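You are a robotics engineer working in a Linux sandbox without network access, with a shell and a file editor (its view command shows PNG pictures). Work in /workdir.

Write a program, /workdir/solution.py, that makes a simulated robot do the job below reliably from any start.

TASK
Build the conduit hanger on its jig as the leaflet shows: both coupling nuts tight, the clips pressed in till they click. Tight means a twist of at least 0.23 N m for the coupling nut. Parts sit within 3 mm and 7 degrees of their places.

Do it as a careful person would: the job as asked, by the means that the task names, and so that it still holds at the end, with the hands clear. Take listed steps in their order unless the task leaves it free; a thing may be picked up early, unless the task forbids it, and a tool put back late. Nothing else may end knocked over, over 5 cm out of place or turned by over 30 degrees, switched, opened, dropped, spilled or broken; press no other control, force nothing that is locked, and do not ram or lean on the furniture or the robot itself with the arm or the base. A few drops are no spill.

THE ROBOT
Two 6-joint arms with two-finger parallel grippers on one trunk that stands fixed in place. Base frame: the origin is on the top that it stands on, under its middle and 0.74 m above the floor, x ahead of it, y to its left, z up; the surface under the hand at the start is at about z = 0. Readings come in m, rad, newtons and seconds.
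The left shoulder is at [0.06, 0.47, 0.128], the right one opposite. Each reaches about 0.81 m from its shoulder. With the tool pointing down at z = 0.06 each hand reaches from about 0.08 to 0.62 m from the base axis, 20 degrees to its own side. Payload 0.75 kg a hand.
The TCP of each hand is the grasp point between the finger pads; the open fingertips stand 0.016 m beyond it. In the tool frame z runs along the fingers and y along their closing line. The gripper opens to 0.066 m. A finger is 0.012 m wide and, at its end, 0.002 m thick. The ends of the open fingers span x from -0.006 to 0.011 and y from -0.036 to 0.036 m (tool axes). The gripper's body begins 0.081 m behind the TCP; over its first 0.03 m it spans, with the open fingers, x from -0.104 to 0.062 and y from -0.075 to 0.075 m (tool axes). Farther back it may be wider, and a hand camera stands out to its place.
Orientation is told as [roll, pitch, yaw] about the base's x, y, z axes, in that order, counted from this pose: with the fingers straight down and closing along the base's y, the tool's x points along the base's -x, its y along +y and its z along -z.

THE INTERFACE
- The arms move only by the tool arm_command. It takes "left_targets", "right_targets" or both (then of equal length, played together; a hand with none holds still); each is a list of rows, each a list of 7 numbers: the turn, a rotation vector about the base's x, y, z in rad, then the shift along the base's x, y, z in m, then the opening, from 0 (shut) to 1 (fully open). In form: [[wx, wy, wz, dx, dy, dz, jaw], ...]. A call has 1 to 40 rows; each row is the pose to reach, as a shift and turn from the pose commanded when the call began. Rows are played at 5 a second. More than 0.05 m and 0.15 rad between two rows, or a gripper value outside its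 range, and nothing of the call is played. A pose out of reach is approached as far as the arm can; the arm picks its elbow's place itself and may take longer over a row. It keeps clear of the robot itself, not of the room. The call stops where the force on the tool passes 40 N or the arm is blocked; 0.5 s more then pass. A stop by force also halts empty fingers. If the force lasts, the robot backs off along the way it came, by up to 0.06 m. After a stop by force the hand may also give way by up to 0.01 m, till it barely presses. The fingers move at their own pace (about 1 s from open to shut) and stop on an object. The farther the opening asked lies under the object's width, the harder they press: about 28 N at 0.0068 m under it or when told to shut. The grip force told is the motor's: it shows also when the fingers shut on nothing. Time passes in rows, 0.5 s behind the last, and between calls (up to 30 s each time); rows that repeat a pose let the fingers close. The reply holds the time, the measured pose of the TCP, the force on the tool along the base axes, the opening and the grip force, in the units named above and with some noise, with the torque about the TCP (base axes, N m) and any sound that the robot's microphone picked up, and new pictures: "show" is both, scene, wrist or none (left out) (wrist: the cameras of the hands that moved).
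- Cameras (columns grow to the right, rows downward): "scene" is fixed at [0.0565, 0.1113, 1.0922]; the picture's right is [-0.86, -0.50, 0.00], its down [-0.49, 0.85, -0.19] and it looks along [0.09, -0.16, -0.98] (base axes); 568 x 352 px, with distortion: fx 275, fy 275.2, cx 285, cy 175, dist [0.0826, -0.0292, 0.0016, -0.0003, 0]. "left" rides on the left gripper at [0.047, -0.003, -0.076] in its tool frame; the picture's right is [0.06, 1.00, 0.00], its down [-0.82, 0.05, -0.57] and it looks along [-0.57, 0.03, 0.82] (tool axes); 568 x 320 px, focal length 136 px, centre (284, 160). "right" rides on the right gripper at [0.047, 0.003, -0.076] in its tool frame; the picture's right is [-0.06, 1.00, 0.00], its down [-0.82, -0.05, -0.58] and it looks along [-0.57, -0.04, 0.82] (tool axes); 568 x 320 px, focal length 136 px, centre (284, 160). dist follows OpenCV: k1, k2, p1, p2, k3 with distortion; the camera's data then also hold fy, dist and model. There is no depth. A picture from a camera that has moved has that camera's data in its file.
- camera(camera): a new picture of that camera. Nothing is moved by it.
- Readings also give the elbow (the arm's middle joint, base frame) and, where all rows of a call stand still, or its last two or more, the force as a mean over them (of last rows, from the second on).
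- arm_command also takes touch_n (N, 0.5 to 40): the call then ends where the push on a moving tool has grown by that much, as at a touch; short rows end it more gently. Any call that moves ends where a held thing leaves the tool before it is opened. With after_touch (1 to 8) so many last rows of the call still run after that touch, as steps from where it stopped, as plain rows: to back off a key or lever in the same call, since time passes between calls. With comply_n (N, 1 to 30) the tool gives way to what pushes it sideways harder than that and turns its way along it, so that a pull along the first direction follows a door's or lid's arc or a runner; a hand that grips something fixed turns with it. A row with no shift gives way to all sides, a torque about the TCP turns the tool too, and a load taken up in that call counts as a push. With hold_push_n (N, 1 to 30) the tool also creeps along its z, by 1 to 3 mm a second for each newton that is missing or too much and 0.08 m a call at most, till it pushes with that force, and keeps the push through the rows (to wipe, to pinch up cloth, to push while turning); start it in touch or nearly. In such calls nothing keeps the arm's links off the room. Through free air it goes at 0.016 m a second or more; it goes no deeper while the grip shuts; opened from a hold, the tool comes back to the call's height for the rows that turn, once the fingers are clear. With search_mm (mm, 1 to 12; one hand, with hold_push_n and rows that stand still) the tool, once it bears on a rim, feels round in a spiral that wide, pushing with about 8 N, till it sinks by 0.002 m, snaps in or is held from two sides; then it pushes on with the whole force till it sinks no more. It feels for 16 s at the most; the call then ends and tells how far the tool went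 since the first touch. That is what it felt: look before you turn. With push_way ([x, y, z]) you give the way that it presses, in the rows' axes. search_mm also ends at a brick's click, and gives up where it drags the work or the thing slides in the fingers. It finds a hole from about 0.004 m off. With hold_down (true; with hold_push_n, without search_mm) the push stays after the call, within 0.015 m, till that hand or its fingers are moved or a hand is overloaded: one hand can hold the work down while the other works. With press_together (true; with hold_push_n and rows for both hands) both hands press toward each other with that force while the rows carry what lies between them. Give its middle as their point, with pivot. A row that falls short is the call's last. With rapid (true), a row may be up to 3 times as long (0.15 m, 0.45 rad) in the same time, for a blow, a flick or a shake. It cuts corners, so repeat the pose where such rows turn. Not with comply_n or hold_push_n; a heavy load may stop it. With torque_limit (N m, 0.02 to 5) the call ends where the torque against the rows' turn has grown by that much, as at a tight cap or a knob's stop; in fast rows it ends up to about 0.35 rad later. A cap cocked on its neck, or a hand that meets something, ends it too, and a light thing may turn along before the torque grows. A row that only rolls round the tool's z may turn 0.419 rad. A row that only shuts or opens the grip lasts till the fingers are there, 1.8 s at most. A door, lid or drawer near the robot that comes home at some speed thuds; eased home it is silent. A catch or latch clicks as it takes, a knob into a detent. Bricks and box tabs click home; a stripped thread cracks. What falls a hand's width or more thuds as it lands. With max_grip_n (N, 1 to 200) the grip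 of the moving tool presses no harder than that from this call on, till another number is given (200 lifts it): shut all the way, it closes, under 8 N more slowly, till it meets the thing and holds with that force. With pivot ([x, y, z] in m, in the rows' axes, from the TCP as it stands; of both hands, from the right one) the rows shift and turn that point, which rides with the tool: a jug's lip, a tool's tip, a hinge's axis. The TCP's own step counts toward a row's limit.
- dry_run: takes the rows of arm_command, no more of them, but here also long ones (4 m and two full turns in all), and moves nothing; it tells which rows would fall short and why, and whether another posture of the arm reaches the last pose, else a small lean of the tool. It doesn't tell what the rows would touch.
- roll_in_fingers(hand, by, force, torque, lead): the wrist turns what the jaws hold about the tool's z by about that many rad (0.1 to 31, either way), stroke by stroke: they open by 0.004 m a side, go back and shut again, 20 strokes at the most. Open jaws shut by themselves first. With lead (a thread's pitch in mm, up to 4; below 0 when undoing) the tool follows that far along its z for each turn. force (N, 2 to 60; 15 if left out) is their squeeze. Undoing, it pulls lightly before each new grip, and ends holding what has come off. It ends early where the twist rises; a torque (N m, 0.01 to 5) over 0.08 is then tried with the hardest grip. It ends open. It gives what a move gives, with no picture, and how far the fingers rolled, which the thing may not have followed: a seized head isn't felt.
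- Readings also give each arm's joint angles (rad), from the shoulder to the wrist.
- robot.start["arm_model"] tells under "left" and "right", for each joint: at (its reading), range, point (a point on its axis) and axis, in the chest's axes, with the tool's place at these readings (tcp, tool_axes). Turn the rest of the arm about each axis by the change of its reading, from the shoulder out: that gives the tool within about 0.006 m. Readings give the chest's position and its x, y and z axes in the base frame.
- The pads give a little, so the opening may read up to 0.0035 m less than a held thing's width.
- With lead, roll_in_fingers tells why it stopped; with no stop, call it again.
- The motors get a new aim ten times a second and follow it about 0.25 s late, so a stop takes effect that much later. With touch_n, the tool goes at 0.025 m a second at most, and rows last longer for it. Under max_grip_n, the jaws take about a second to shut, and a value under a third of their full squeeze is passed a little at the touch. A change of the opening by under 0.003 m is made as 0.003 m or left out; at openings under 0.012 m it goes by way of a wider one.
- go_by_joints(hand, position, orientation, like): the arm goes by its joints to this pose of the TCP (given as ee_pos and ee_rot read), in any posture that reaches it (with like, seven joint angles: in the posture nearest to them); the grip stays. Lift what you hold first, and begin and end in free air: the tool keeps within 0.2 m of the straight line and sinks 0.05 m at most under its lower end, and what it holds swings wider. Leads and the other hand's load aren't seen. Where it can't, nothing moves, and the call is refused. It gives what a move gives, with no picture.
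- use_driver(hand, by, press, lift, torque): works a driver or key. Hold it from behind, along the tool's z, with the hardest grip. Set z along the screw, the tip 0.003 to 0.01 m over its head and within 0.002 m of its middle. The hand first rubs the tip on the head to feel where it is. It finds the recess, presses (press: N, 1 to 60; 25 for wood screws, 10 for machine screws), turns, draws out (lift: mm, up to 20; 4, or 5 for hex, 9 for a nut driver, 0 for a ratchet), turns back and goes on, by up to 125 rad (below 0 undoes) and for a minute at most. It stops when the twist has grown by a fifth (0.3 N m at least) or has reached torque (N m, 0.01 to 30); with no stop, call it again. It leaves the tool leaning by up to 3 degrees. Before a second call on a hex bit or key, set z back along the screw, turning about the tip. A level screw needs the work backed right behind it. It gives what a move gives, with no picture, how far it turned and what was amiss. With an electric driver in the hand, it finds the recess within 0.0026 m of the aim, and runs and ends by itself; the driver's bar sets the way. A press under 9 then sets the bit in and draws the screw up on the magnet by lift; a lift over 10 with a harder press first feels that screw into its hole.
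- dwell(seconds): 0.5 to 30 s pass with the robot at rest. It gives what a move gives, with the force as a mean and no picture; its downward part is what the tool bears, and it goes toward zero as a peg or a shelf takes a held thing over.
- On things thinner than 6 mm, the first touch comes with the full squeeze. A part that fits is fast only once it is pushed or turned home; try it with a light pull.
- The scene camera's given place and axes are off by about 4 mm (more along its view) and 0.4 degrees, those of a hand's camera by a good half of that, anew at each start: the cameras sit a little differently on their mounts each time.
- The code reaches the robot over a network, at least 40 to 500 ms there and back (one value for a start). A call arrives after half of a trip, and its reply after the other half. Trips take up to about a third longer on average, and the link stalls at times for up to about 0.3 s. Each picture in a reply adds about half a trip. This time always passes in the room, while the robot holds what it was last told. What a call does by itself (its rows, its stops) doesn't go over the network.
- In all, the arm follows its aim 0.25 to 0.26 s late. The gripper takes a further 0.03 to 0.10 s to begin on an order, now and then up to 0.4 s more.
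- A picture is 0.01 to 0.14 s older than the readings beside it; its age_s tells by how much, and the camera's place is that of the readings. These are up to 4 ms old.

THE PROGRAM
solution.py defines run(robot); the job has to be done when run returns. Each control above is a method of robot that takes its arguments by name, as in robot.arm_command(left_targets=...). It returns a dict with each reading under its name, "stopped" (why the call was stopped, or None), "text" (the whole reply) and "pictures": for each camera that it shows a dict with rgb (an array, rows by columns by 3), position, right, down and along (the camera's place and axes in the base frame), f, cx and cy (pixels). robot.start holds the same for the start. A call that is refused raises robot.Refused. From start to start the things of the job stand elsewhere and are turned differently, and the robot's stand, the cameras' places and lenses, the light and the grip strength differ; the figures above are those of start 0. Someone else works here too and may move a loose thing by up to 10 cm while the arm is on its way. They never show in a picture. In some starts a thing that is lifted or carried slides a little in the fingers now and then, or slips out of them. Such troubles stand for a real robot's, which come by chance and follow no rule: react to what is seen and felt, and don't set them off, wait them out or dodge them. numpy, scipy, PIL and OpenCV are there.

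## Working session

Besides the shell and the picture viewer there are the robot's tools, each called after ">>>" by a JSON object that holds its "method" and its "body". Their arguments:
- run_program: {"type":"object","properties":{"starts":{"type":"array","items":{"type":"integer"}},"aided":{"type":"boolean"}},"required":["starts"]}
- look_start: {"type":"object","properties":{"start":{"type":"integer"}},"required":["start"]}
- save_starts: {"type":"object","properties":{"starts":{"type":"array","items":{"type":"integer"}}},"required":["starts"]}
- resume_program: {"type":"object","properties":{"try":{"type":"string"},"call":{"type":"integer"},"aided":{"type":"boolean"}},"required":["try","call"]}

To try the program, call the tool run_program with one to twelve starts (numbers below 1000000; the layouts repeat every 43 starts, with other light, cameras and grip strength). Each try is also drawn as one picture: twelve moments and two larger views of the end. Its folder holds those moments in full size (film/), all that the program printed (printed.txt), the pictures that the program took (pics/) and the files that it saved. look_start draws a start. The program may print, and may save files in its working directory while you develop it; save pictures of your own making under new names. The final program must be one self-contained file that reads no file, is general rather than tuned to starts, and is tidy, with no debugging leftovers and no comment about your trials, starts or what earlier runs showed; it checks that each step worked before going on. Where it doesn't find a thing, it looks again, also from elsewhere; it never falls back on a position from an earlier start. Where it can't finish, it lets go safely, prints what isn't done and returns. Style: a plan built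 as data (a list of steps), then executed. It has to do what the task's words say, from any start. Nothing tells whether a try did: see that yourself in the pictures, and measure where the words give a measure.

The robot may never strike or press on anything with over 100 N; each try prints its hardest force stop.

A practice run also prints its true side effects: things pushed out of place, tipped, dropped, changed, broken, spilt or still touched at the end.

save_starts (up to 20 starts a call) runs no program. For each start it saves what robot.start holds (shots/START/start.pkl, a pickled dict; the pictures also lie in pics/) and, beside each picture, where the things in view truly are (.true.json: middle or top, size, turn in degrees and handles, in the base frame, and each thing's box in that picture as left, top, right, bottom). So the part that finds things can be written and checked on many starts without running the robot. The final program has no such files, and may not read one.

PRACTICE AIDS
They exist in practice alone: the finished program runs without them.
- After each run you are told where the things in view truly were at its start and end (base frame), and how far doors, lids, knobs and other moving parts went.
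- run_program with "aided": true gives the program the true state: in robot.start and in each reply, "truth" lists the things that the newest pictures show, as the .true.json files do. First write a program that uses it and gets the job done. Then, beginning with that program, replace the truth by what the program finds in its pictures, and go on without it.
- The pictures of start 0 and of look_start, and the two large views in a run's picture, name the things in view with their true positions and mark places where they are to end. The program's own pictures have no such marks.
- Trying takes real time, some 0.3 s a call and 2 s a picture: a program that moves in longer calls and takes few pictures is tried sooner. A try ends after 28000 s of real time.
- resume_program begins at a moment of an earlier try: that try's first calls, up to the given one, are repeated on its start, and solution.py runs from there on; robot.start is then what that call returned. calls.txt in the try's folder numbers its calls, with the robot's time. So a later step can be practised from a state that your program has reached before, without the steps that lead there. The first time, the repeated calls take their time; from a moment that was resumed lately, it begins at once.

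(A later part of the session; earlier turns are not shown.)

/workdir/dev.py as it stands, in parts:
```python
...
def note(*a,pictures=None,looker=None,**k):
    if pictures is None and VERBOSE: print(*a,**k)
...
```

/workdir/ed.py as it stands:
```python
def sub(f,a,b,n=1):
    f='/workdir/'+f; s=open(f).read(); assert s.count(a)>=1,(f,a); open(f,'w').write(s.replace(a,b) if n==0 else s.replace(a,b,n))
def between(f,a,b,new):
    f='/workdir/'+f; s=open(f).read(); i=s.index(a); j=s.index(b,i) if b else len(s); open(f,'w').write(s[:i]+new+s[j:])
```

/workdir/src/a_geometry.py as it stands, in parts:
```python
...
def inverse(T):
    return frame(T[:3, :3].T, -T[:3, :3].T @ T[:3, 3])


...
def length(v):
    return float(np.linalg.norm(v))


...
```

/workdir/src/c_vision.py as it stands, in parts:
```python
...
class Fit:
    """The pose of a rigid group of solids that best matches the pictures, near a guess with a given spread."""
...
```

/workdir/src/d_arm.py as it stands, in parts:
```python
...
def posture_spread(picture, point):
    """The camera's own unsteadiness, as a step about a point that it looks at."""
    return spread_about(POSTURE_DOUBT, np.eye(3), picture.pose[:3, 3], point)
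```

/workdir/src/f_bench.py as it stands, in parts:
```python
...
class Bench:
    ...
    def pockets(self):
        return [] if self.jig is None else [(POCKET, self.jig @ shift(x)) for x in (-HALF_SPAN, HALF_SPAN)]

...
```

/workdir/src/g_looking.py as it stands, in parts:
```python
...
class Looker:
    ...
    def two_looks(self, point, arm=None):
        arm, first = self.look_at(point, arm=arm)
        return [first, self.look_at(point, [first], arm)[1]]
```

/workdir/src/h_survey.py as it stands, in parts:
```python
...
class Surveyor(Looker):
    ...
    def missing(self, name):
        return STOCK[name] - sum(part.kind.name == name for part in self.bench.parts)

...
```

View /workdir/v/a.png

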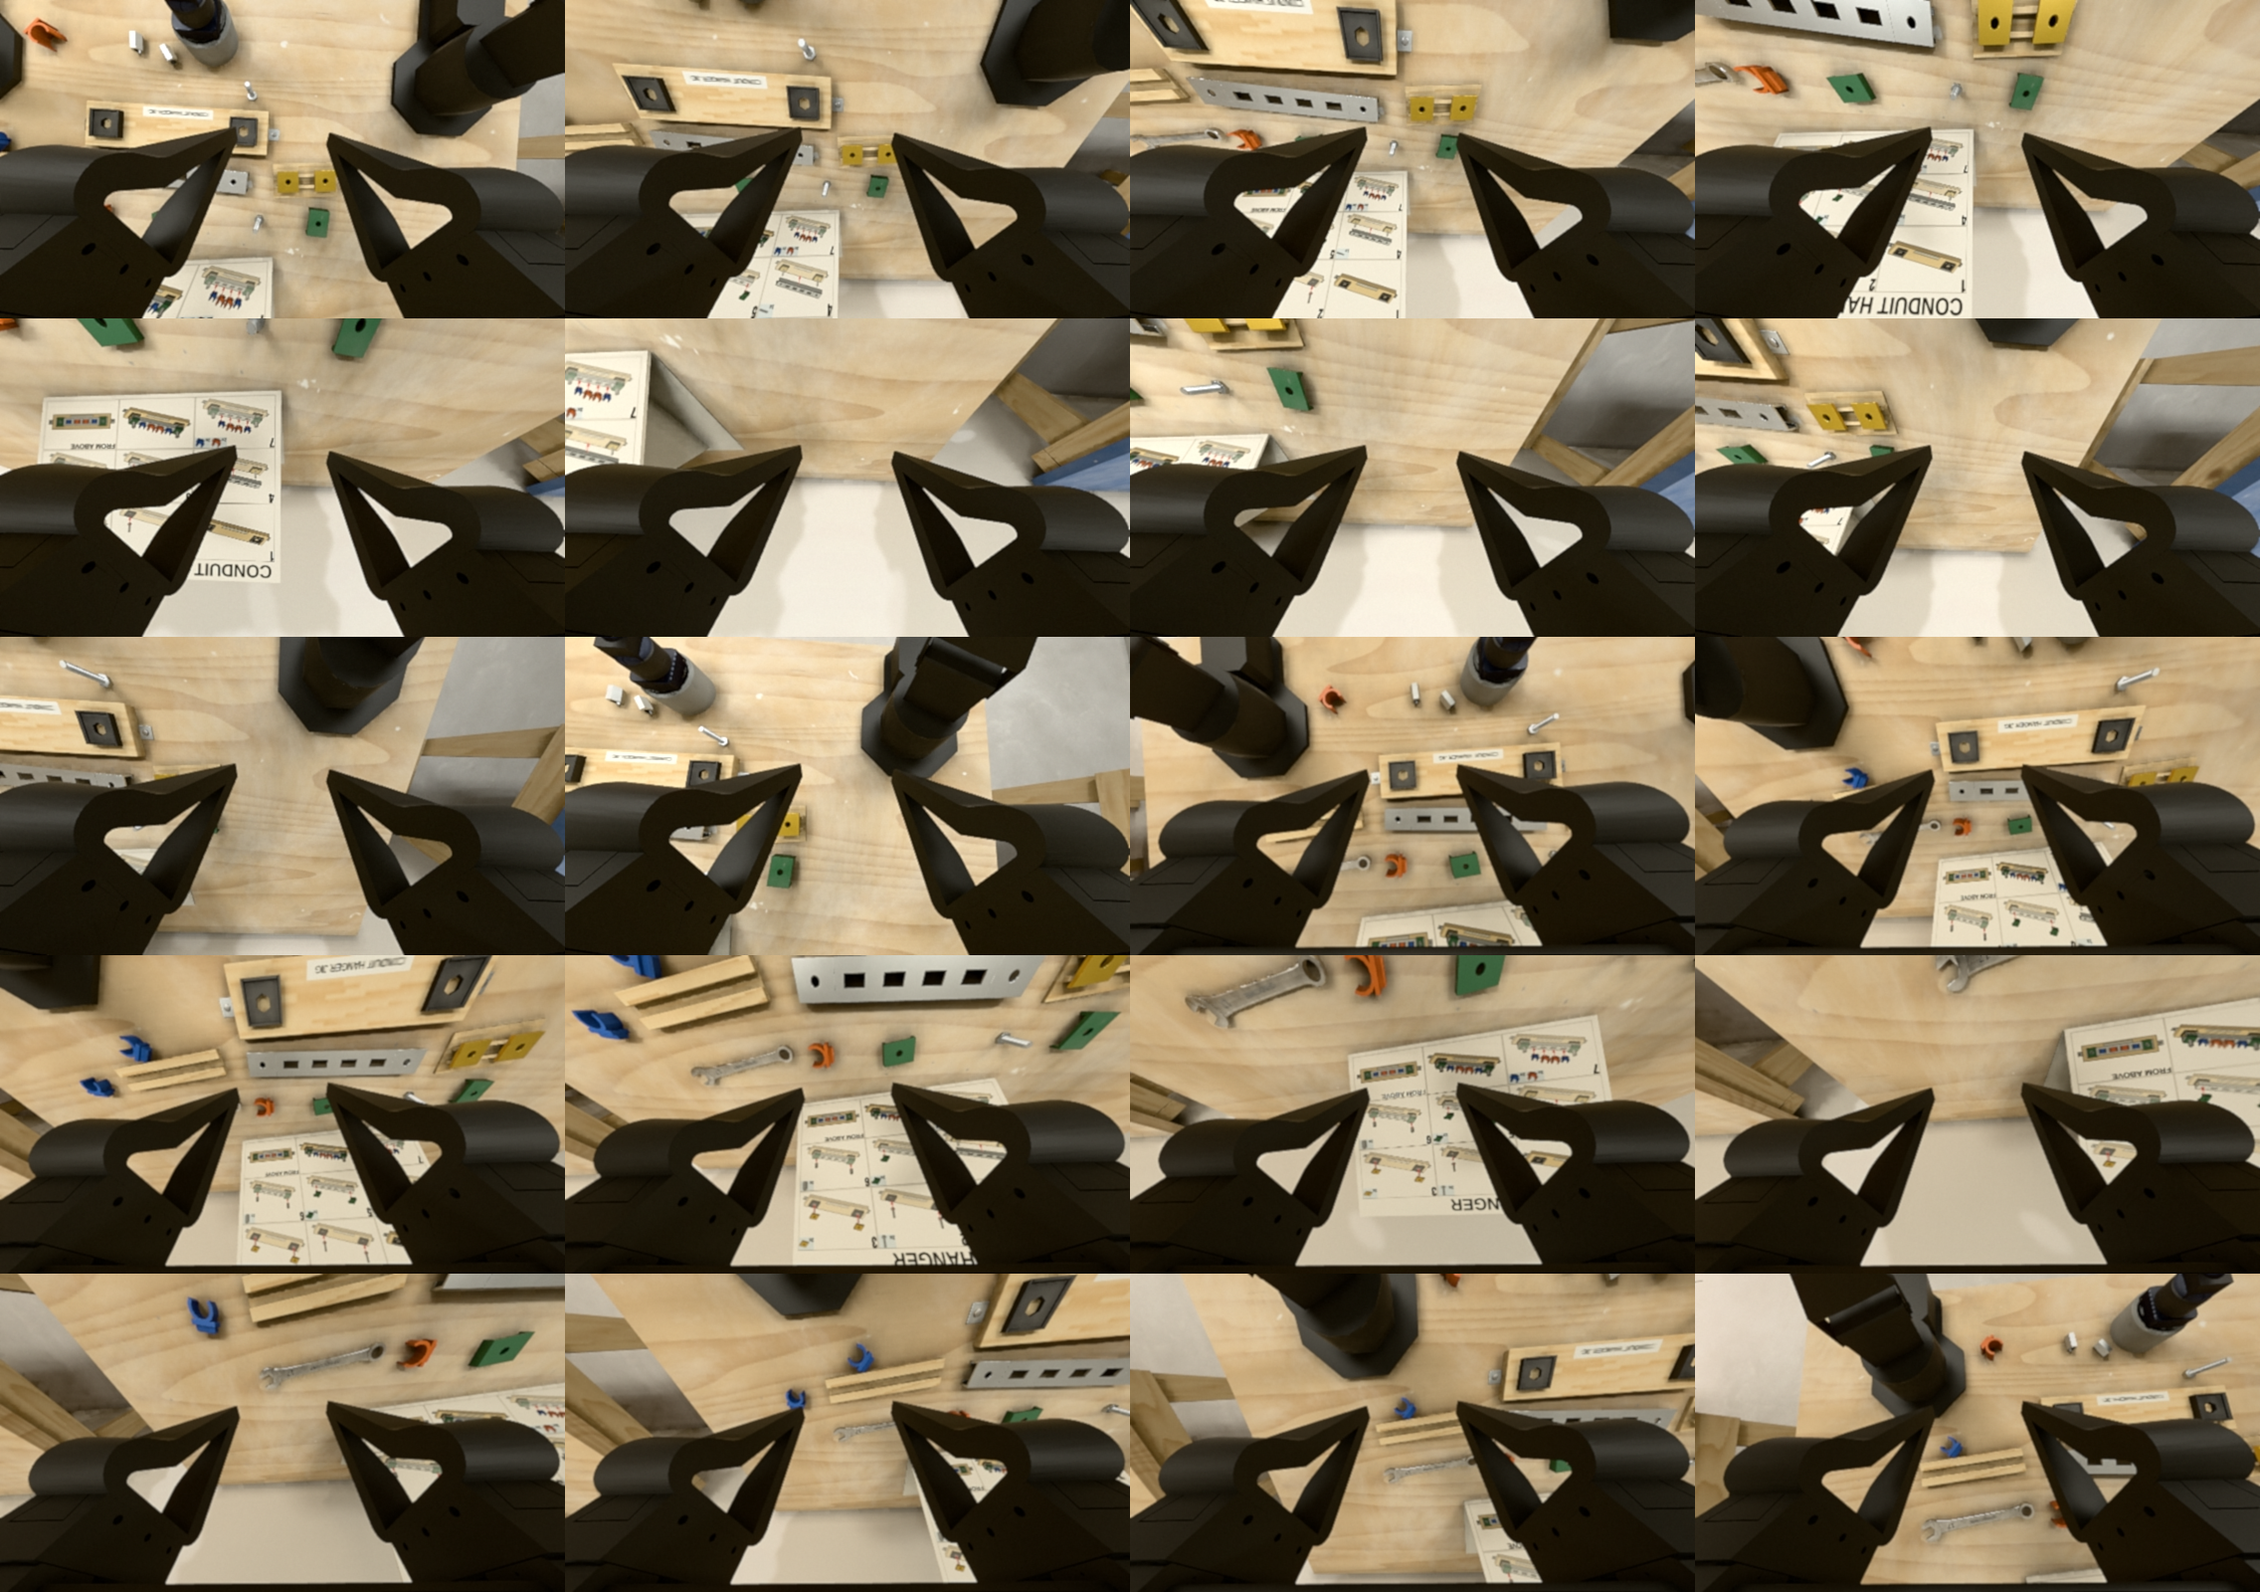

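```bash
cd /workdir; python - <<'E'
from ed import *
sub('src/i_handling.py',"if self.missing(name) and part.kind.name != name or not part.studied:","if part.kind.name != name or not part.studied:")
between('src/j_fitting.py',"        near = [(solid, inverse","        note('seat","""        near, others = [], [(part.kind.solid, arm.pose @ arm.grasp)]
        for solid, pose in bench.pockets() + bench.fitted():
            if length((pose - target)[:2, 3]) < max(solid.radius, part.kind.reach):
                near.append((solid, inverse(target) @ pose))
            else:
                others.append((solid, pose))
        spread = posture_spread(picture, target[:3, 3]) * doubt * (3 if part.kind.reach > 0.1 else 1)
        fit = Fit([picture], near, target, spread, others)
""")
sub('src/k_job.py',"if not (self.sits(part, [picture]) or self.sits(part, self.two_looks(part.middle))):","if not (self.sits(part, [picture]) or step.method != 'lay' or self.sits(part, self.two_looks(part.middle))):")
E
python mk.py
free -m
```

```text
2007 lines
               total        used        free      shared  buff/cache   available
Mem:            3987         354        3539          13         312        3632
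Swap:              0           0           0
```

>>> {"method": "run_program", "body": {"starts": [0,3,5,8], "aided": true}}

```text
start 0: the program ran to its end; ended at 1700 s after 699 calls; force stops 0; side effects: none; picture: runs/022_start0/film.png
truly, at the start (base frame, m): slotted strut middle [0.131, 0.088, 0.011], turned -98.0 degrees; hex bolt middle [0.309, 0.42, 0.024], turned 68.0 degrees; square washer middle [0.391, 0.319, 0.017], turned -112.0 degrees; saddle washer middle [0.262, 0.332, 0.008], turned 40.0 degrees; hex bolt middle [0.211, 0.431, 0.024], turned 157.0 degrees; square washer middle [0.364, 0.252, 0.017], turned -112.0 degrees; saddle washer middle [0.396, 0.126, 0.008], turned -161.0 degrees; coupling nut middle [0.269, -0.42, 0.009], turned -135.0 degrees; coupling nut middle [0.407, 0.057, 0.009], turned -84.0 degrees; small conduit clip middle [0.186, -0.386, 0.011], turned -65.0 degrees; large conduit clip middle [0.424, -0.301, 0.014], turned 132.0 degrees; large conduit clip middle [0.484, -0.204, 0.016], turned 31.0 degrees; small conduit clip middle [0.283, -0.204, 0.011], turned -102.0 degrees; washer holder middle [0.378, 0.286, 0.007], turned -112.0 degrees; clip holder middle [0.35, -0.25, 0.008], turned -90.0 degrees; conduit hanger leaflet middle [0.606, 0.087, 0.133], turned -93.0 degrees
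truly, at the end (base frame, m): slotted strut middle [0.28, 0.05, 0.041], turned -90.0 degrees; square washer middle [0.28, -0.075, 0.027], turned 180.0 degrees; saddle washer middle [0.28, -0.075, 0.049], turned -90.0 degrees; hex bolt middle [0.28, -0.075, 0.042], turned -95.0 degrees; saddle washer middle [0.28, 0.175, 0.049], turned 89.0 degrees; coupling nut middle [0.28, -0.075, 0.072], turned 87.0 degrees; coupling nut middle [0.28, 0.175, 0.072], turned 100.0 degrees; small conduit clip middle [0.279, -0.025, 0.061], turned 92.0 degrees; large conduit clip middle [0.28, 0.025, 0.064], turned 90.0 degrees; large conduit clip middle [0.28, 0.075, 0.064], turned -90.0 degrees; small conduit clip middle [0.28, 0.125, 0.061], turned -90.0 degrees; washer holder middle [0.378, 0.286, 0.007], turned -112.0 degrees; clip holder middle [0.35, -0.25, 0.008], turned -90.0 degrees; spanner middle [0.458, -0.273, 0.005], turned -93.0 degrees
 seat 0.63 151 [-1.8 -0.8 0.4 0.5]
h2.0 h1.0 h1.1 h0.7 lower 5.9 aimed 4.8 push 1>12 [0.0 0.5 -0.4]
  held 0.55 0.55 154 [-1.7 22 1.3 0.9 0.1 -0.4] seat 0.67 138 [-2.4 -0.7 0.3 0.4]
h1.0 h0.8 h1.2 h1.9 h0.6 lower 4.7 aimed 0.7 push 3>14 [2.1 1.1 1.3]
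  held 0.53 0.53 154 [-0.3 -4.3 0.2 0.1 0.0 -0.1] seat 0.66 138 [-1.6 -0.5 0.1 0.5]
h0.8 h1.0 h0.7 lower 6.7 aimed 3.9 push 1>11 [1.2 0.7 -0.7]
  held 0.53 0.55 154 [-0.2 -15 -0.6 -0.6 -0.0 0.1] seat 0.64 145 [-1.2 -0.9 -0.1 0.7]
h0.5 lower 4.9 aimed 1.3 push 2>14 [1.2 0.5 0.5]
  held 0.52 0.52 155 [0.1 24 1.2 0.9 0.0 -0.3] seat 0.67 139 [-2.1 -0.6 0.3 0.2]
h0.1 lower 6.2 aimed 2.2 push 1>11 [-3.4 1.1 -0.7]
  held 0.49 0.46 154 [-0.5 -16 -0.7 -0.6 0.0 0.3] seat 0.65 141 [-2.3 -0.7 0.3 0.5]
h0.7 h1.6 h1.5 h0.2 lower 6.5 aimed 3.5 push 1>12 [-2.8 -0.1 -0.7]
  held 0.51 0.52 152 [0.1 -3.3 -0.0 -0.4 -0.0 0.2] seat 0.66 141 [-1.9 -0.5 0.3 0.4]
h0.2 lower 0.5 aimed -2.8 push 1>11 [0.8 0.9 -0.2]
12 16 18 {#636 heard: snap} 20 snap
   truth [280  24  64] 90.0 0 mine [276 20 64]
  sits 0.66 0.67 134 [0.9 -0.1 -3.4 -0.2 -0.3 -0.2]

== step 12 small clip call 639 t 1547 cpu 130
 study small clip rest 1 1.32 [57 57 57] [-0.3 -0.3 -1.8 0.0 -0.1 0.0] [177 -390 11] [-0.0 0.1 -0.2]
   truth [ 186 -386   11] -65.0 90 mine [177 -390 11]
 take right pitch -30 w 31  0.58 149 [-0.2 0.5 -0.0 0.1] short [0.1 0.1 -0.0] push 1 gap 29.7 N 28
  held 0.47 0.47 145 [-0.6 1.3 -1.6 0.4 0.2 0.6] h1.6 lower -0.4 aimed -3.2 push 1>8 [-0.8 -0.8 1.3]
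  left 0.57 [-4.1 -0.8 1.6 0.2]
   truth [404 -92  11] -179.0 90 mine [399 -98 11]
 take left pitch 45 w 31  0.51 145 [15 0.5 0.5 0.1] short [-0.0 0.9 1.0] push 1 gap 29.7 N 28
  held 0.54 0.53 137 [-1.6 11 3.1 0.7 -0.1 -0.8] h0.7 h1.3 lower 1.9 aimed -4.0 push 2>5 [2.7 0.5 -1.3]
  left 0.57 [5.0 0.7 -1.7 0.4]
   truth [405 -93  18] 1.0 0 mine [400 -100 18]
 take right pitch -0 w 22 final 0.70 128 [-2.7 -0.3 0.6 0.1] short [-0.3 -0.3 0.5] push 2 gap 21.7 N 28
  held 0.68 0.69 134 [0.4 -5.1 -2.1 0.2 0.2 -0.7] seat 0.71 149 [-3.0 -0.3 -0.2 -0.2]
  held 0.55 0.56 135 [1.5 3.2 -1.1 0.1 0.0 0.1] seat 0.75 113 [-3.2 -0.6 -0.6 0.2]
h0.7 h0.4 lower 6.7 aimed 4.5 push 1>8 [-2.3 -0.0 0.5]
  held 0.59 0.60 136 [0.9 -0.7 -0.1 -0.0 0.0 -0.1] seat 0.73 114 [-3.2 -0.5 -0.8 0.3]
h0.8 h0.7 lower 1.2 aimed -2.5 push 2>15 [4.3 0.4 -0.1]
16 17 17 18 {#693 heard: snap} 19 snap
   truth [279 -25  61] 92.0 0 mine [275 -31 62]
  sits 0.61 0.63 127 [0.0 -0.0 29 -0.1 0.2 0.5]
The hanger is built.
end call 699 t 1700 cpu 141

start 3: the program ran to its end; ended at 1549 s after 681 calls; force stops 0; side effects: none; picture: runs/022_start3/film.png
truly, at the start (base frame, m): slotted strut middle [0.189, 0.007, 0.011], turned -84.0 degrees; hex bolt middle [0.18, 0.226, 0.024], turned 17.0 degrees; square washer middle [0.321, 0.289, 0.017], turned -90.0 degrees; saddle washer middle [0.406, 0.293, 0.008], turned 155.0 degrees; hex bolt middle [0.442, 0.13, 0.024], turned -135.0 degrees; square washer middle [0.321, 0.217, 0.017], turned -90.0 degrees; saddle washer middle [0.5, 0.315, 0.008], turned -135.0 degrees; coupling nut middle [0.412, -0.133, 0.009], turned -142.0 degrees; coupling nut middle [0.338, -0.474, 0.009], turned -165.0 degrees; small conduit clip middle [0.151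, -0.247, 0.011], turned 135.0 degrees; large conduit clip middle [0.438, -0.229, 0.011], turned -84.0 degrees; large conduit clip middle [0.214, -0.448, 0.011], turned -30.0 degrees; small conduit clip middle [0.229, -0.301, 0.011], turned -151.0 degrees; clip holder middle [0.35, -0.35, 0.008], turned -90.0 degrees; washer holder middle [0.321, 0.253, 0.007], turned -90.0 degrees; spanner middle [0.477, -0.375, 0.005], turned -73.0 degrees
truly, at the end (base frame, m): slotted strut middle [0.28, -0.05, 0.041], turned -90.0 degrees; square washer middle [0.28, -0.176, 0.027], turned -90.0 degrees; saddle washer middle [0.281, 0.075, 0.049], turned 90.0 degrees; saddle washer middle [0.28, -0.175, 0.049], turned 89.0 degrees; coupling nut middle [0.28, 0.075, 0.072], turned 146.0 degrees; coupling nut middle [0.28, -0.175, 0.072], turned -96.0 degrees; small conduit clip middle [0.281, 0.025, 0.061], turned 92.0 degrees; large conduit clip middle [0.28, -0.025, 0.064], turned 90.0 degrees; large conduit clip middle [0.28, -0.075, 0.064], turned 90.0 degrees; small conduit clip middle [0.28, -0.125, 0.061], turned 90.0 degrees; clip holder middle [0.349, -0.349, 0.008], turned -91.0 degrees; spanner middle [0.477, -0.375, 0.005], turned -73.0 degrees; washer holder middle [0.321, 0.253, 0.007], turned -90.0 degrees
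.3]
10 14 15 17 {#591 heard: snap} 15 snap
   truth [280 -25  64] 90.0 0 mine [282 -24 65]
  sits 0.61 0.63 111 [1.5 1.5 -4.0 0.7 -0.1 -0.4]

== step 11 large clip call 594 t 1339 cpu 140
 study large clip rest 1 1.06 [35 34 34] [0.7 0.6 -23 0.6 -0.3 -0.1] [215 -447 10] [-0.6 0.7 -0.7]
   truth [ 214 -448   11] -30.0 90 mine [215 -447 10]
 take right pitch -30 w 38  0.44 181 [11 0.5 -0.2 -0.2] short [0.7 1.1 -0.6] push 2 gap 36.0 N 23
  held 0.41 0.41 191 [8.6 11 -14 -1.5 0.6 0.1] h1.6 lower -1.4 aimed -4.0 push 2>6 [-3.1 -1.4 0.5]
  left 0.37 [14 -1.3 0.8 -0.4]
   truth [398 -61  11] -179.0 90 mine [398 -59 11]
 study large clip rest 1 1.07 [37 37 37] [1.3 -2.0 -18 -0.5 -0.1 -0.1] [399 -59 10] [0.8 0.2 -0.4]
   truth [398 -61  11] -179.0 90 mine [399 -59 10]
 take left pitch 45 w 38  0.54 156 [-7.3 -0.1 -2.9 0.1] short [-0.2 1.5 -0.3] push -2 gap 36.0 N 23
  held 0.68 0.68 154 [-0.9 12 -5.8 0.9 0.2 -0.2] h0.2 lower -1.1 aimed -4.5 push 1>5 [-1.1 0.2 -0.9]
  left 0.60 [2.5 -0.2 -0.6 -0.4]
   truth [397 -61  20] 0.0 0 mine [399 -60 20]
 take right pitch -0 w 22 final 0.57 114 [-4.9 0.1 0.8 -0.0] short [-0.1 0.2 -0.1] push -0 gap 21.3 N 23
  held 0.58 0.52 140 [-1.1 -14 2.8 -1.5 -0.0 1.1] seat 0.73 284 [-3.1 0.2 -0.6 0.3]
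  held 0.49 0.38 142 [-0.2 -3.5 0.9 -0.2 -0.0 0.1] seat 0.76 312 [-4.0 0.2 -0.7 0.4]
h0.5 lower -1.1 aimed -4.5 push 3>12 [-3.4 0.7 1.3]
13 16 {#643 heard: snap} 18 snap
   truth [280 -75  64] 90.0 0 mine [282 -74 64]
  sits 0.52 0.54 112 [1.3 -0.1 -0.3 0.5 0.0 -0.4]

== step 12 small clip call 646 t 1467 cpu 154
 study small clip rest 1 1.17 [44 45 45] [-0.4 0.6 0.8 0.0 0.0 -0.0] [230 -299 10] [0.4 0.3 -0.4]
   truth [ 229 -301   11] -151.0 90 mine [230 -299 10]
 take right pitch -37 w 31  0.50 157 [-5.2 0.3 0.6 0.1] short [-0.2 0.3 0.5] push 1 gap 30.1 N 23
  held 0.47 0.47 171 [2.5 -5.8 -0.3 0.0 0.0 -0.9] h1.3 lower -0.3 aimed -2.4 push 3>14 [-3.5 0.2 1.2]
  left 0.54 [-13 0.9 0.4 -0.0]
   truth [ 230 -300   18] -150.0 0 mine [231 -299 18]
 take right pitch -0 w 22 final 0.64 125 [6.4 0.5 0.2 0.2] short [-0.5 0.9 -0.6] push 2 gap 21.7 N 23
  held 0.52 0.52 131 [-1.6 -4.1 0.9 0.7 0.1 -1.3] seat 0.67 144 [-1.2 0.4 -0.6 0.4]
  held 0.46 0.45 131 [-0.0 -5.3 1.4 0.0 0.2 -0.4] seat 0.65 130 [-1.8 0.2 -0.3 0.6]
h0.2 h0.5 lower 1.5 aimed -3.1 push 1>10 [-0.3 0.0 0.5]
14 {#675 heard: snap} 17 snap
   truth [ 280 -125   61] 90.0 0 mine [281 -124 62]
  sits 0.58 0.57 130 [0.7 -0.6 -3.6 0.3 -0.3 0.1]
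The hanger is built.
end call 681 t 1549 cpu 161

start 5: the program ran to its end; ended at 626 s after 223 calls; force stops 0; side effects: none; picture: runs/022_start5/film.png
truly, at the start (base frame, m): slotted strut middle [0.27, -0.065, 0.011], turned -93.0 degrees; hex bolt middle [0.354, 0.111, 0.024], turned -65.0 degrees; square washer middle [0.266, 0.236, 0.017], turned -86.0 degrees; saddle washer middle [0.351, 0.228, 0.008], turned 85.0 degrees; hex bolt middle [0.105, 0.084, 0.024], turned 108.0 degrees; square washer middle [0.271, 0.164, 0.017], turned -86.0 degrees; saddle washer middle [0.361, -0.066, 0.008], turned 8.0 degrees; coupling nut middle [0.038, -0.079, 0.009], turned -147.0 degrees; coupling nut middle [0.019, -0.141, 0.009], turned -176.0 degrees; small conduit clip middle [0.224, -0.4, 0.011], turned -40.0 degrees; large conduit clip middle [0.355, -0.2, 0.011], turned -2.0 degrees; large conduit clip middle [0.017, -0.31, 0.011], turned 139.0 degrees; small conduit clip middle [0.286, -0.526, 0.011], turned -101.0 degrees; conduit hanger leaflet middle [0.541, -0.06, 0.133], turned -85.0 degrees; washer holder middle [0.269, 0.2, 0.007], turned -86.0 degrees; clip holder middle [0.265, -0.362, 0.008], turned -84.0 degrees
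truly, at the end (base frame, m): slotted strut middle [0.27, -0.065, 0.011], turned -93.0 degrees; hex bolt middle [0.18, -0.175, 0.042], turned -31.0 degrees; square washer middle [0.386, 0.128, 0.003], turned -2.0 degrees; saddle washer middle [0.159, 0.218, 0.008], turned -1.0 degrees; hex bolt middle [0.18, 0.075, 0.042], turned 88.0 degrees; square washer middle [0.181, 0.075, 0.027], turned -180.0 degrees; saddle washer middle [0.46, 0.256, 0.008], turned 0.0 degrees; coupling nut middle [0.038, -0.079, 0.009], turned -147.0 degrees; coupling nut middle [0.019, -0.141, 0.009], turned -176.0 degrees; small conduit clip middle [0.224, -0.4, 0.011], turned -40.0 degrees; large conduit clip middle [0.355, -0.2, 0.011], turned -2.0 degrees; large conduit clip middle [0.017, -0.31, 0.011], turned 139.0 degrees; small conduit clip middle [0.286, -0.526, 0.011], turned -101.0 degrees; clip holder middle [0.265, -0.362, 0.008], turned -84.0 degrees; spanner middle [0.365, -0.358, 0.005], turned -80.0 degrees; washer holder middle [0.269, 0.2, 0.007], turned -85.0 degrees
6 0.2]
   truth [361 -66   8] 8.0 0 mine [363 -62 7.8]
 take left pitch -30 w 40  0.46 142 [-2.1 -0.7 0.1 -0.6] short [1.2 0.3 -0.7] push 1 gap 39.2 N 26
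  held 0.63 0.63 149 [-1.4 15 3.7 -1.3 0.0 1.0] h0.3 lower -1.7 aimed -4.5 push 0>7 [3.1 1.6 -1.7]
  left 0.45 [6.6 1.2 -1.3 -0.5]
   truth [462 254   8] 0.0 0 mine [461 259 7.5]
Trouble with the square washer at +125 mm: no grip brings the square washer to its place.

== step 3 square washer call 172 t 526 cpu 96
 take left pitch -0 w 52  0.45 165 [2.2 0.9 -0.2 -0.5] short [-0.7 0.8 -0.4] push 1 gap 51.8 N 26
  held 0.51 0.51 202 [-3.3 13 -3.4 0.1 0.2 0.3] h2.1 lower -1.7 aimed -1.9 push 1>7 [-2.0 -1.3 -0.9]
  left 0.47 [-4.7 -1.6 -0.7 -0.5]
   truth [459 255   8] -1.0 0 mine [458 259 7.5]
Trouble with the square washer at +125 mm: no grip brings the square washer to its place.

== step 3 square washer call 185 t 553 cpu 98
 take left pitch -0 w 52  0.44 166 [3.2 0.2 0.1 -0.3] short [0.9 -0.6 0.8] push 3 gap 51.8 N 26
  held 0.51 0.51 205 [-4.2 17 3.6 -0.3 0.2 0.3] h1.1 lower -1.1 aimed -3.8 push 1>5 [2.3 0.3 -0.4]
  left 0.44 [2.9 0.1 0.1 -0.6]
   truth [461 256   8] 0.0 0 mine [460 260 7.4]
Trouble with the square washer at +125 mm: no grip brings the square washer to its place.

== step 3 square washer call 197 t 575 cpu 99
 take left pitch -0 w 52  0.46 165 [-4.8 0.1 0.2 -0.3] short [1.1 0.1 0.6] push 1 gap 51.8 N 26
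  held 0.52 0.52 205 [-3.6 14 -3.2 -0.4 0.2 0.1] h1.4 lower -1.2 aimed -2.8 push 1>6 [2.6 1.1 -0.1]
  left 0.42 [6.7 0.9 0.5 -0.5]
   truth [461 256   8] 0.0 0 mine [461 260 7.5]
Trouble with the square washer at +125 mm: no grip brings the square washer to its place.

== step 3 square washer call 209 t 598 cpu 101
 take left pitch -0 w 52  0.49 165 [-6.2 -0.1 -0.1 -0.3] short [-0.7 0.1 0.4] push 1 gap 51.8 N 26
  held 0.51 0.52 201 [-4.2 15 -1.5 -0.3 0.2 0.1] h1.1 lower -1.6 aimed -2.6 push 1>13 [0.1 -0.3 -0.3]
  left 0.48 [-0.7 -0.5 0.3 -0.5]
   truth [460 256   8] 0.0 0 mine [460 260 7.5]
Trouble with the square washer at +125 mm: no grip brings the square washer to its place.

== step 3 square washer call 221 t 620 cpu 102
Giving up: the square washer at +125 mm did not work out.
Not done: the square washer at +125 mm; the strut at +0 mm; the saddle washer at -125 mm; the saddle washer at +125 mm; the coupling nut at -125 mm; the coupling nut at +125 mm; the small clip at -75 mm; the large clip at -25 mm; the large clip at +25 mm; the small clip at +75 mm.
end call 223 t 626 cpu 103

start 8: the program ran to its end; ended at 1719 s after 741 calls; force stops 0; side effects: none; picture: runs/022_start8/film.png
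truly, at the start (base frame, m): slotted strut middle [0.395, 0.05, 0.011], turned -90.0 degrees; hex bolt middle [0.458, 0.322, 0.024], turned -89.0 degrees; square washer middle [0.33, 0.391, 0.017], turned -98.0 degrees; saddle washer middle [0.468, 0.144, 0.008], turned -58.0 degrees; hex bolt middle [0.352, 0.133, 0.024], turned 85.0 degrees; square washer middle [0.321, 0.32, 0.017], turned -98.0 degrees; saddle washer middle [0.524, 0.423, 0.008], turned 128.0 degrees; coupling nut middle [0.19, 0.034, 0.009], turned 40.0 degrees; coupling nut middle [0.295, -0.234, 0.009], turned -13.0 degrees; small conduit clip middle [0.188, -0.378, 0.011], turned 148.0 degrees; large conduit clip middle [0.15, -0.165, 0.011], turned -150.0 degrees; large conduit clip middle [0.161, -0.06, 0.011], turned -120.0 degrees; small conduit clip middle [0.466, -0.28, 0.018], turned 130.0 degrees; clip holder middle [0.35, -0.25, 0.008], turned -90.0 degrees; spanner middle [0.466, -0.281, 0.005], turned -95.0 degrees; washer holder middle [0.326, 0.356, 0.007], turned -98.0 degrees
truly, at the end (base frame, m): slotted strut middle [0.28, 0.05, 0.041], turned 90.0 degrees; hex bolt middle [0.28, -0.075, 0.042], turned -155.0 degrees; square washer middle [0.28, -0.075, 0.027], turned 89.0 degrees; saddle washer middle [0.28, 0.175, 0.049], turned 89.0 degrees; saddle washer middle [0.28, -0.075, 0.049], turned 89.0 degrees; coupling nut middle [0.28, 0.175, 0.072], turned 95.0 degrees; coupling nut middle [0.28, -0.075, 0.072], turned -30.0 degrees; small conduit clip middle [0.28, -0.025, 0.061], turned -90.0 degrees; large conduit clip middle [0.28, 0.025, 0.064], turned -90.0 degrees; large conduit clip middle [0.28, 0.075, 0.064], turned -90.0 degrees; small conduit clip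 middle [0.28, 0.125, 0.061], turned -88.0 degrees; washer holder middle [0.326, 0.356, 0.007], turned -98.0 degrees; clip holder middle [0.35, -0.25, 0.008], turned -90.0 degrees; spanner middle [0.466, -0.281, 0.005], turned -95.0 degrees
0.1 -0.7]
   truth [401   0  11] -180.0 90 mine [399 1.7 9.9]
 take left pitch 45 w 38  0.40 151 [-6.4 -0.9 -2.6 -0.1] short [0.4 -1.3 -0.2] push 1 gap 36.0 N 24
  held 0.50 0.51 153 [2.3 17 1.1 -0.2 -0.3 -0.7] h2.5 lower -1.5 aimed -3.0 push 2>3 [-6.8 -1.9 -2.2]
  left 0.39 [-3.2 -0.4 -0.9 -0.4]
   truth [401  -1  20] 0.0 0 mine [399 0.9 20]
 study large clip rest 0 1.25 [49 49 49] [0.3 -0.3 -0.6 0.0 -0.0 -0.1] [399 0.1 19] [0.1 -0.8 -0.6]
   truth [401  -1  20] 0.0 0 mine [399 0.1 19]
 take left pitch 15 w 22 final 0.51 141 [3.4 0.8 -0.7 -0.1] short [0.8 -0.7 -0.0] push -1 gap 21.6 N 25
  held 0.45 0.44 161 [1.1 15 1.6 -0.1 -0.2 -0.1] seat 0.56 174 [-0.6 0.0 -0.8 1.1]
  held 0.37 0.31 163 [-0.0 -14 0.8 -0.5 -0.0 0.1] seat 0.53 142 [-1.4 -0.3 -0.6 1.5]
h0.4 lower 3.3 aimed -2.9 push 2>14 [1.8 1.2 -1.3]
13 10 15 16 18 {#675 heard: snap} 19 snap
   truth [280  24  64] -90.0 0 mine [278 25 66]
  sits 0.46 0.64 125 [-10 -0.1 2.6 0.2 -1.5 -2.7]

== step 12 small clip call 678 t 1563 cpu 172
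 study small clip rest 1 0.92 [27 29 29] [-1.4 -0.5 0.3 -0.1 0.0 0.3] [186 -377 13] [0.9 -1.3 1.0]
   truth [ 188 -378   11] 148.0 90 mine [186 -377 13]
 take right pitch -37 w 31  0.38 161 [-2.4 1.1 2.1 0.0] short [-0.9 0.3 0.5] push 2 gap 29.9 N 25
  held 0.23 0.25 181 [-4.0 -15 6.8 -0.4 0.3 0.4] h1.4 lower 0.3 aimed -6.6 push 1>6 [-1.8 -1.0 0.7]
  left 0.31 [-11 -1.2 0.3 -0.1]
   truth [400  -2  18] -180.0 0 mine [399 0.3 18]
 study small clip rest 0 1.05 [39 38 38] [0.9 -0.2 0.5 -0.0 0.0 0.0] [399 -1.4 18] [-0.2 -1.6 -0.2]
   truth [400  -2  18] -180.0 0 mine [399 -1.4 18]
 take left pitch 15 w 22 final 0.51 133 [-0.5 0.7 -0.5 -0.3] short [3.1 3.2 3.0] push -1 gap 35.6 N 0
Trouble with the small clip at +75 mm: the fingers did not close well on the small clip.

== step 12 small clip call 709 t 1645 cpu 184
 study small clip rest 0 1.09 [40 40 40] [0.5 0.3 -0.3 0.0 0.0 -0.0] [399 -1.9 17] [-0.6 0.0 -0.2]
   truth [400  -2  18] -180.0 0 mine [399 -1.9 17]
 take right pitch 15 w 22 final 0.54 142 [-3.9 0.9 0.4 -0.1] short [0.6 0.3 -0.9] push -1 gap 21.6 N 25
  held 0.41 0.42 153 [1.3 -34 -1.7 -0.7 0.0 -0.5] seat 0.55 158 [-2.0 0.2 -0.4 0.5]
  held 0.34 0.33 154 [-1.6 19 0.1 0.4 0.1 -0.4] seat 0.53 106 [-4.3 0.1 -0.5 1.1]
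h1.5 h1.7 h2.0 h2.2 h1.6 h1.3 lower -0.2 aimed -3.5 push 2>8 [-3.5 0.6 1.4]
15 16 18 {#735 heard: snap} 17 snap
   truth [280 -25  61] -90.0 0 mine [278 -25 62]
  sits 0.46 0.51 124 [31 13 0.3 0.0 1.9 -1.5]
The hanger is built.
end call 741 t 1719 cpu 191
```

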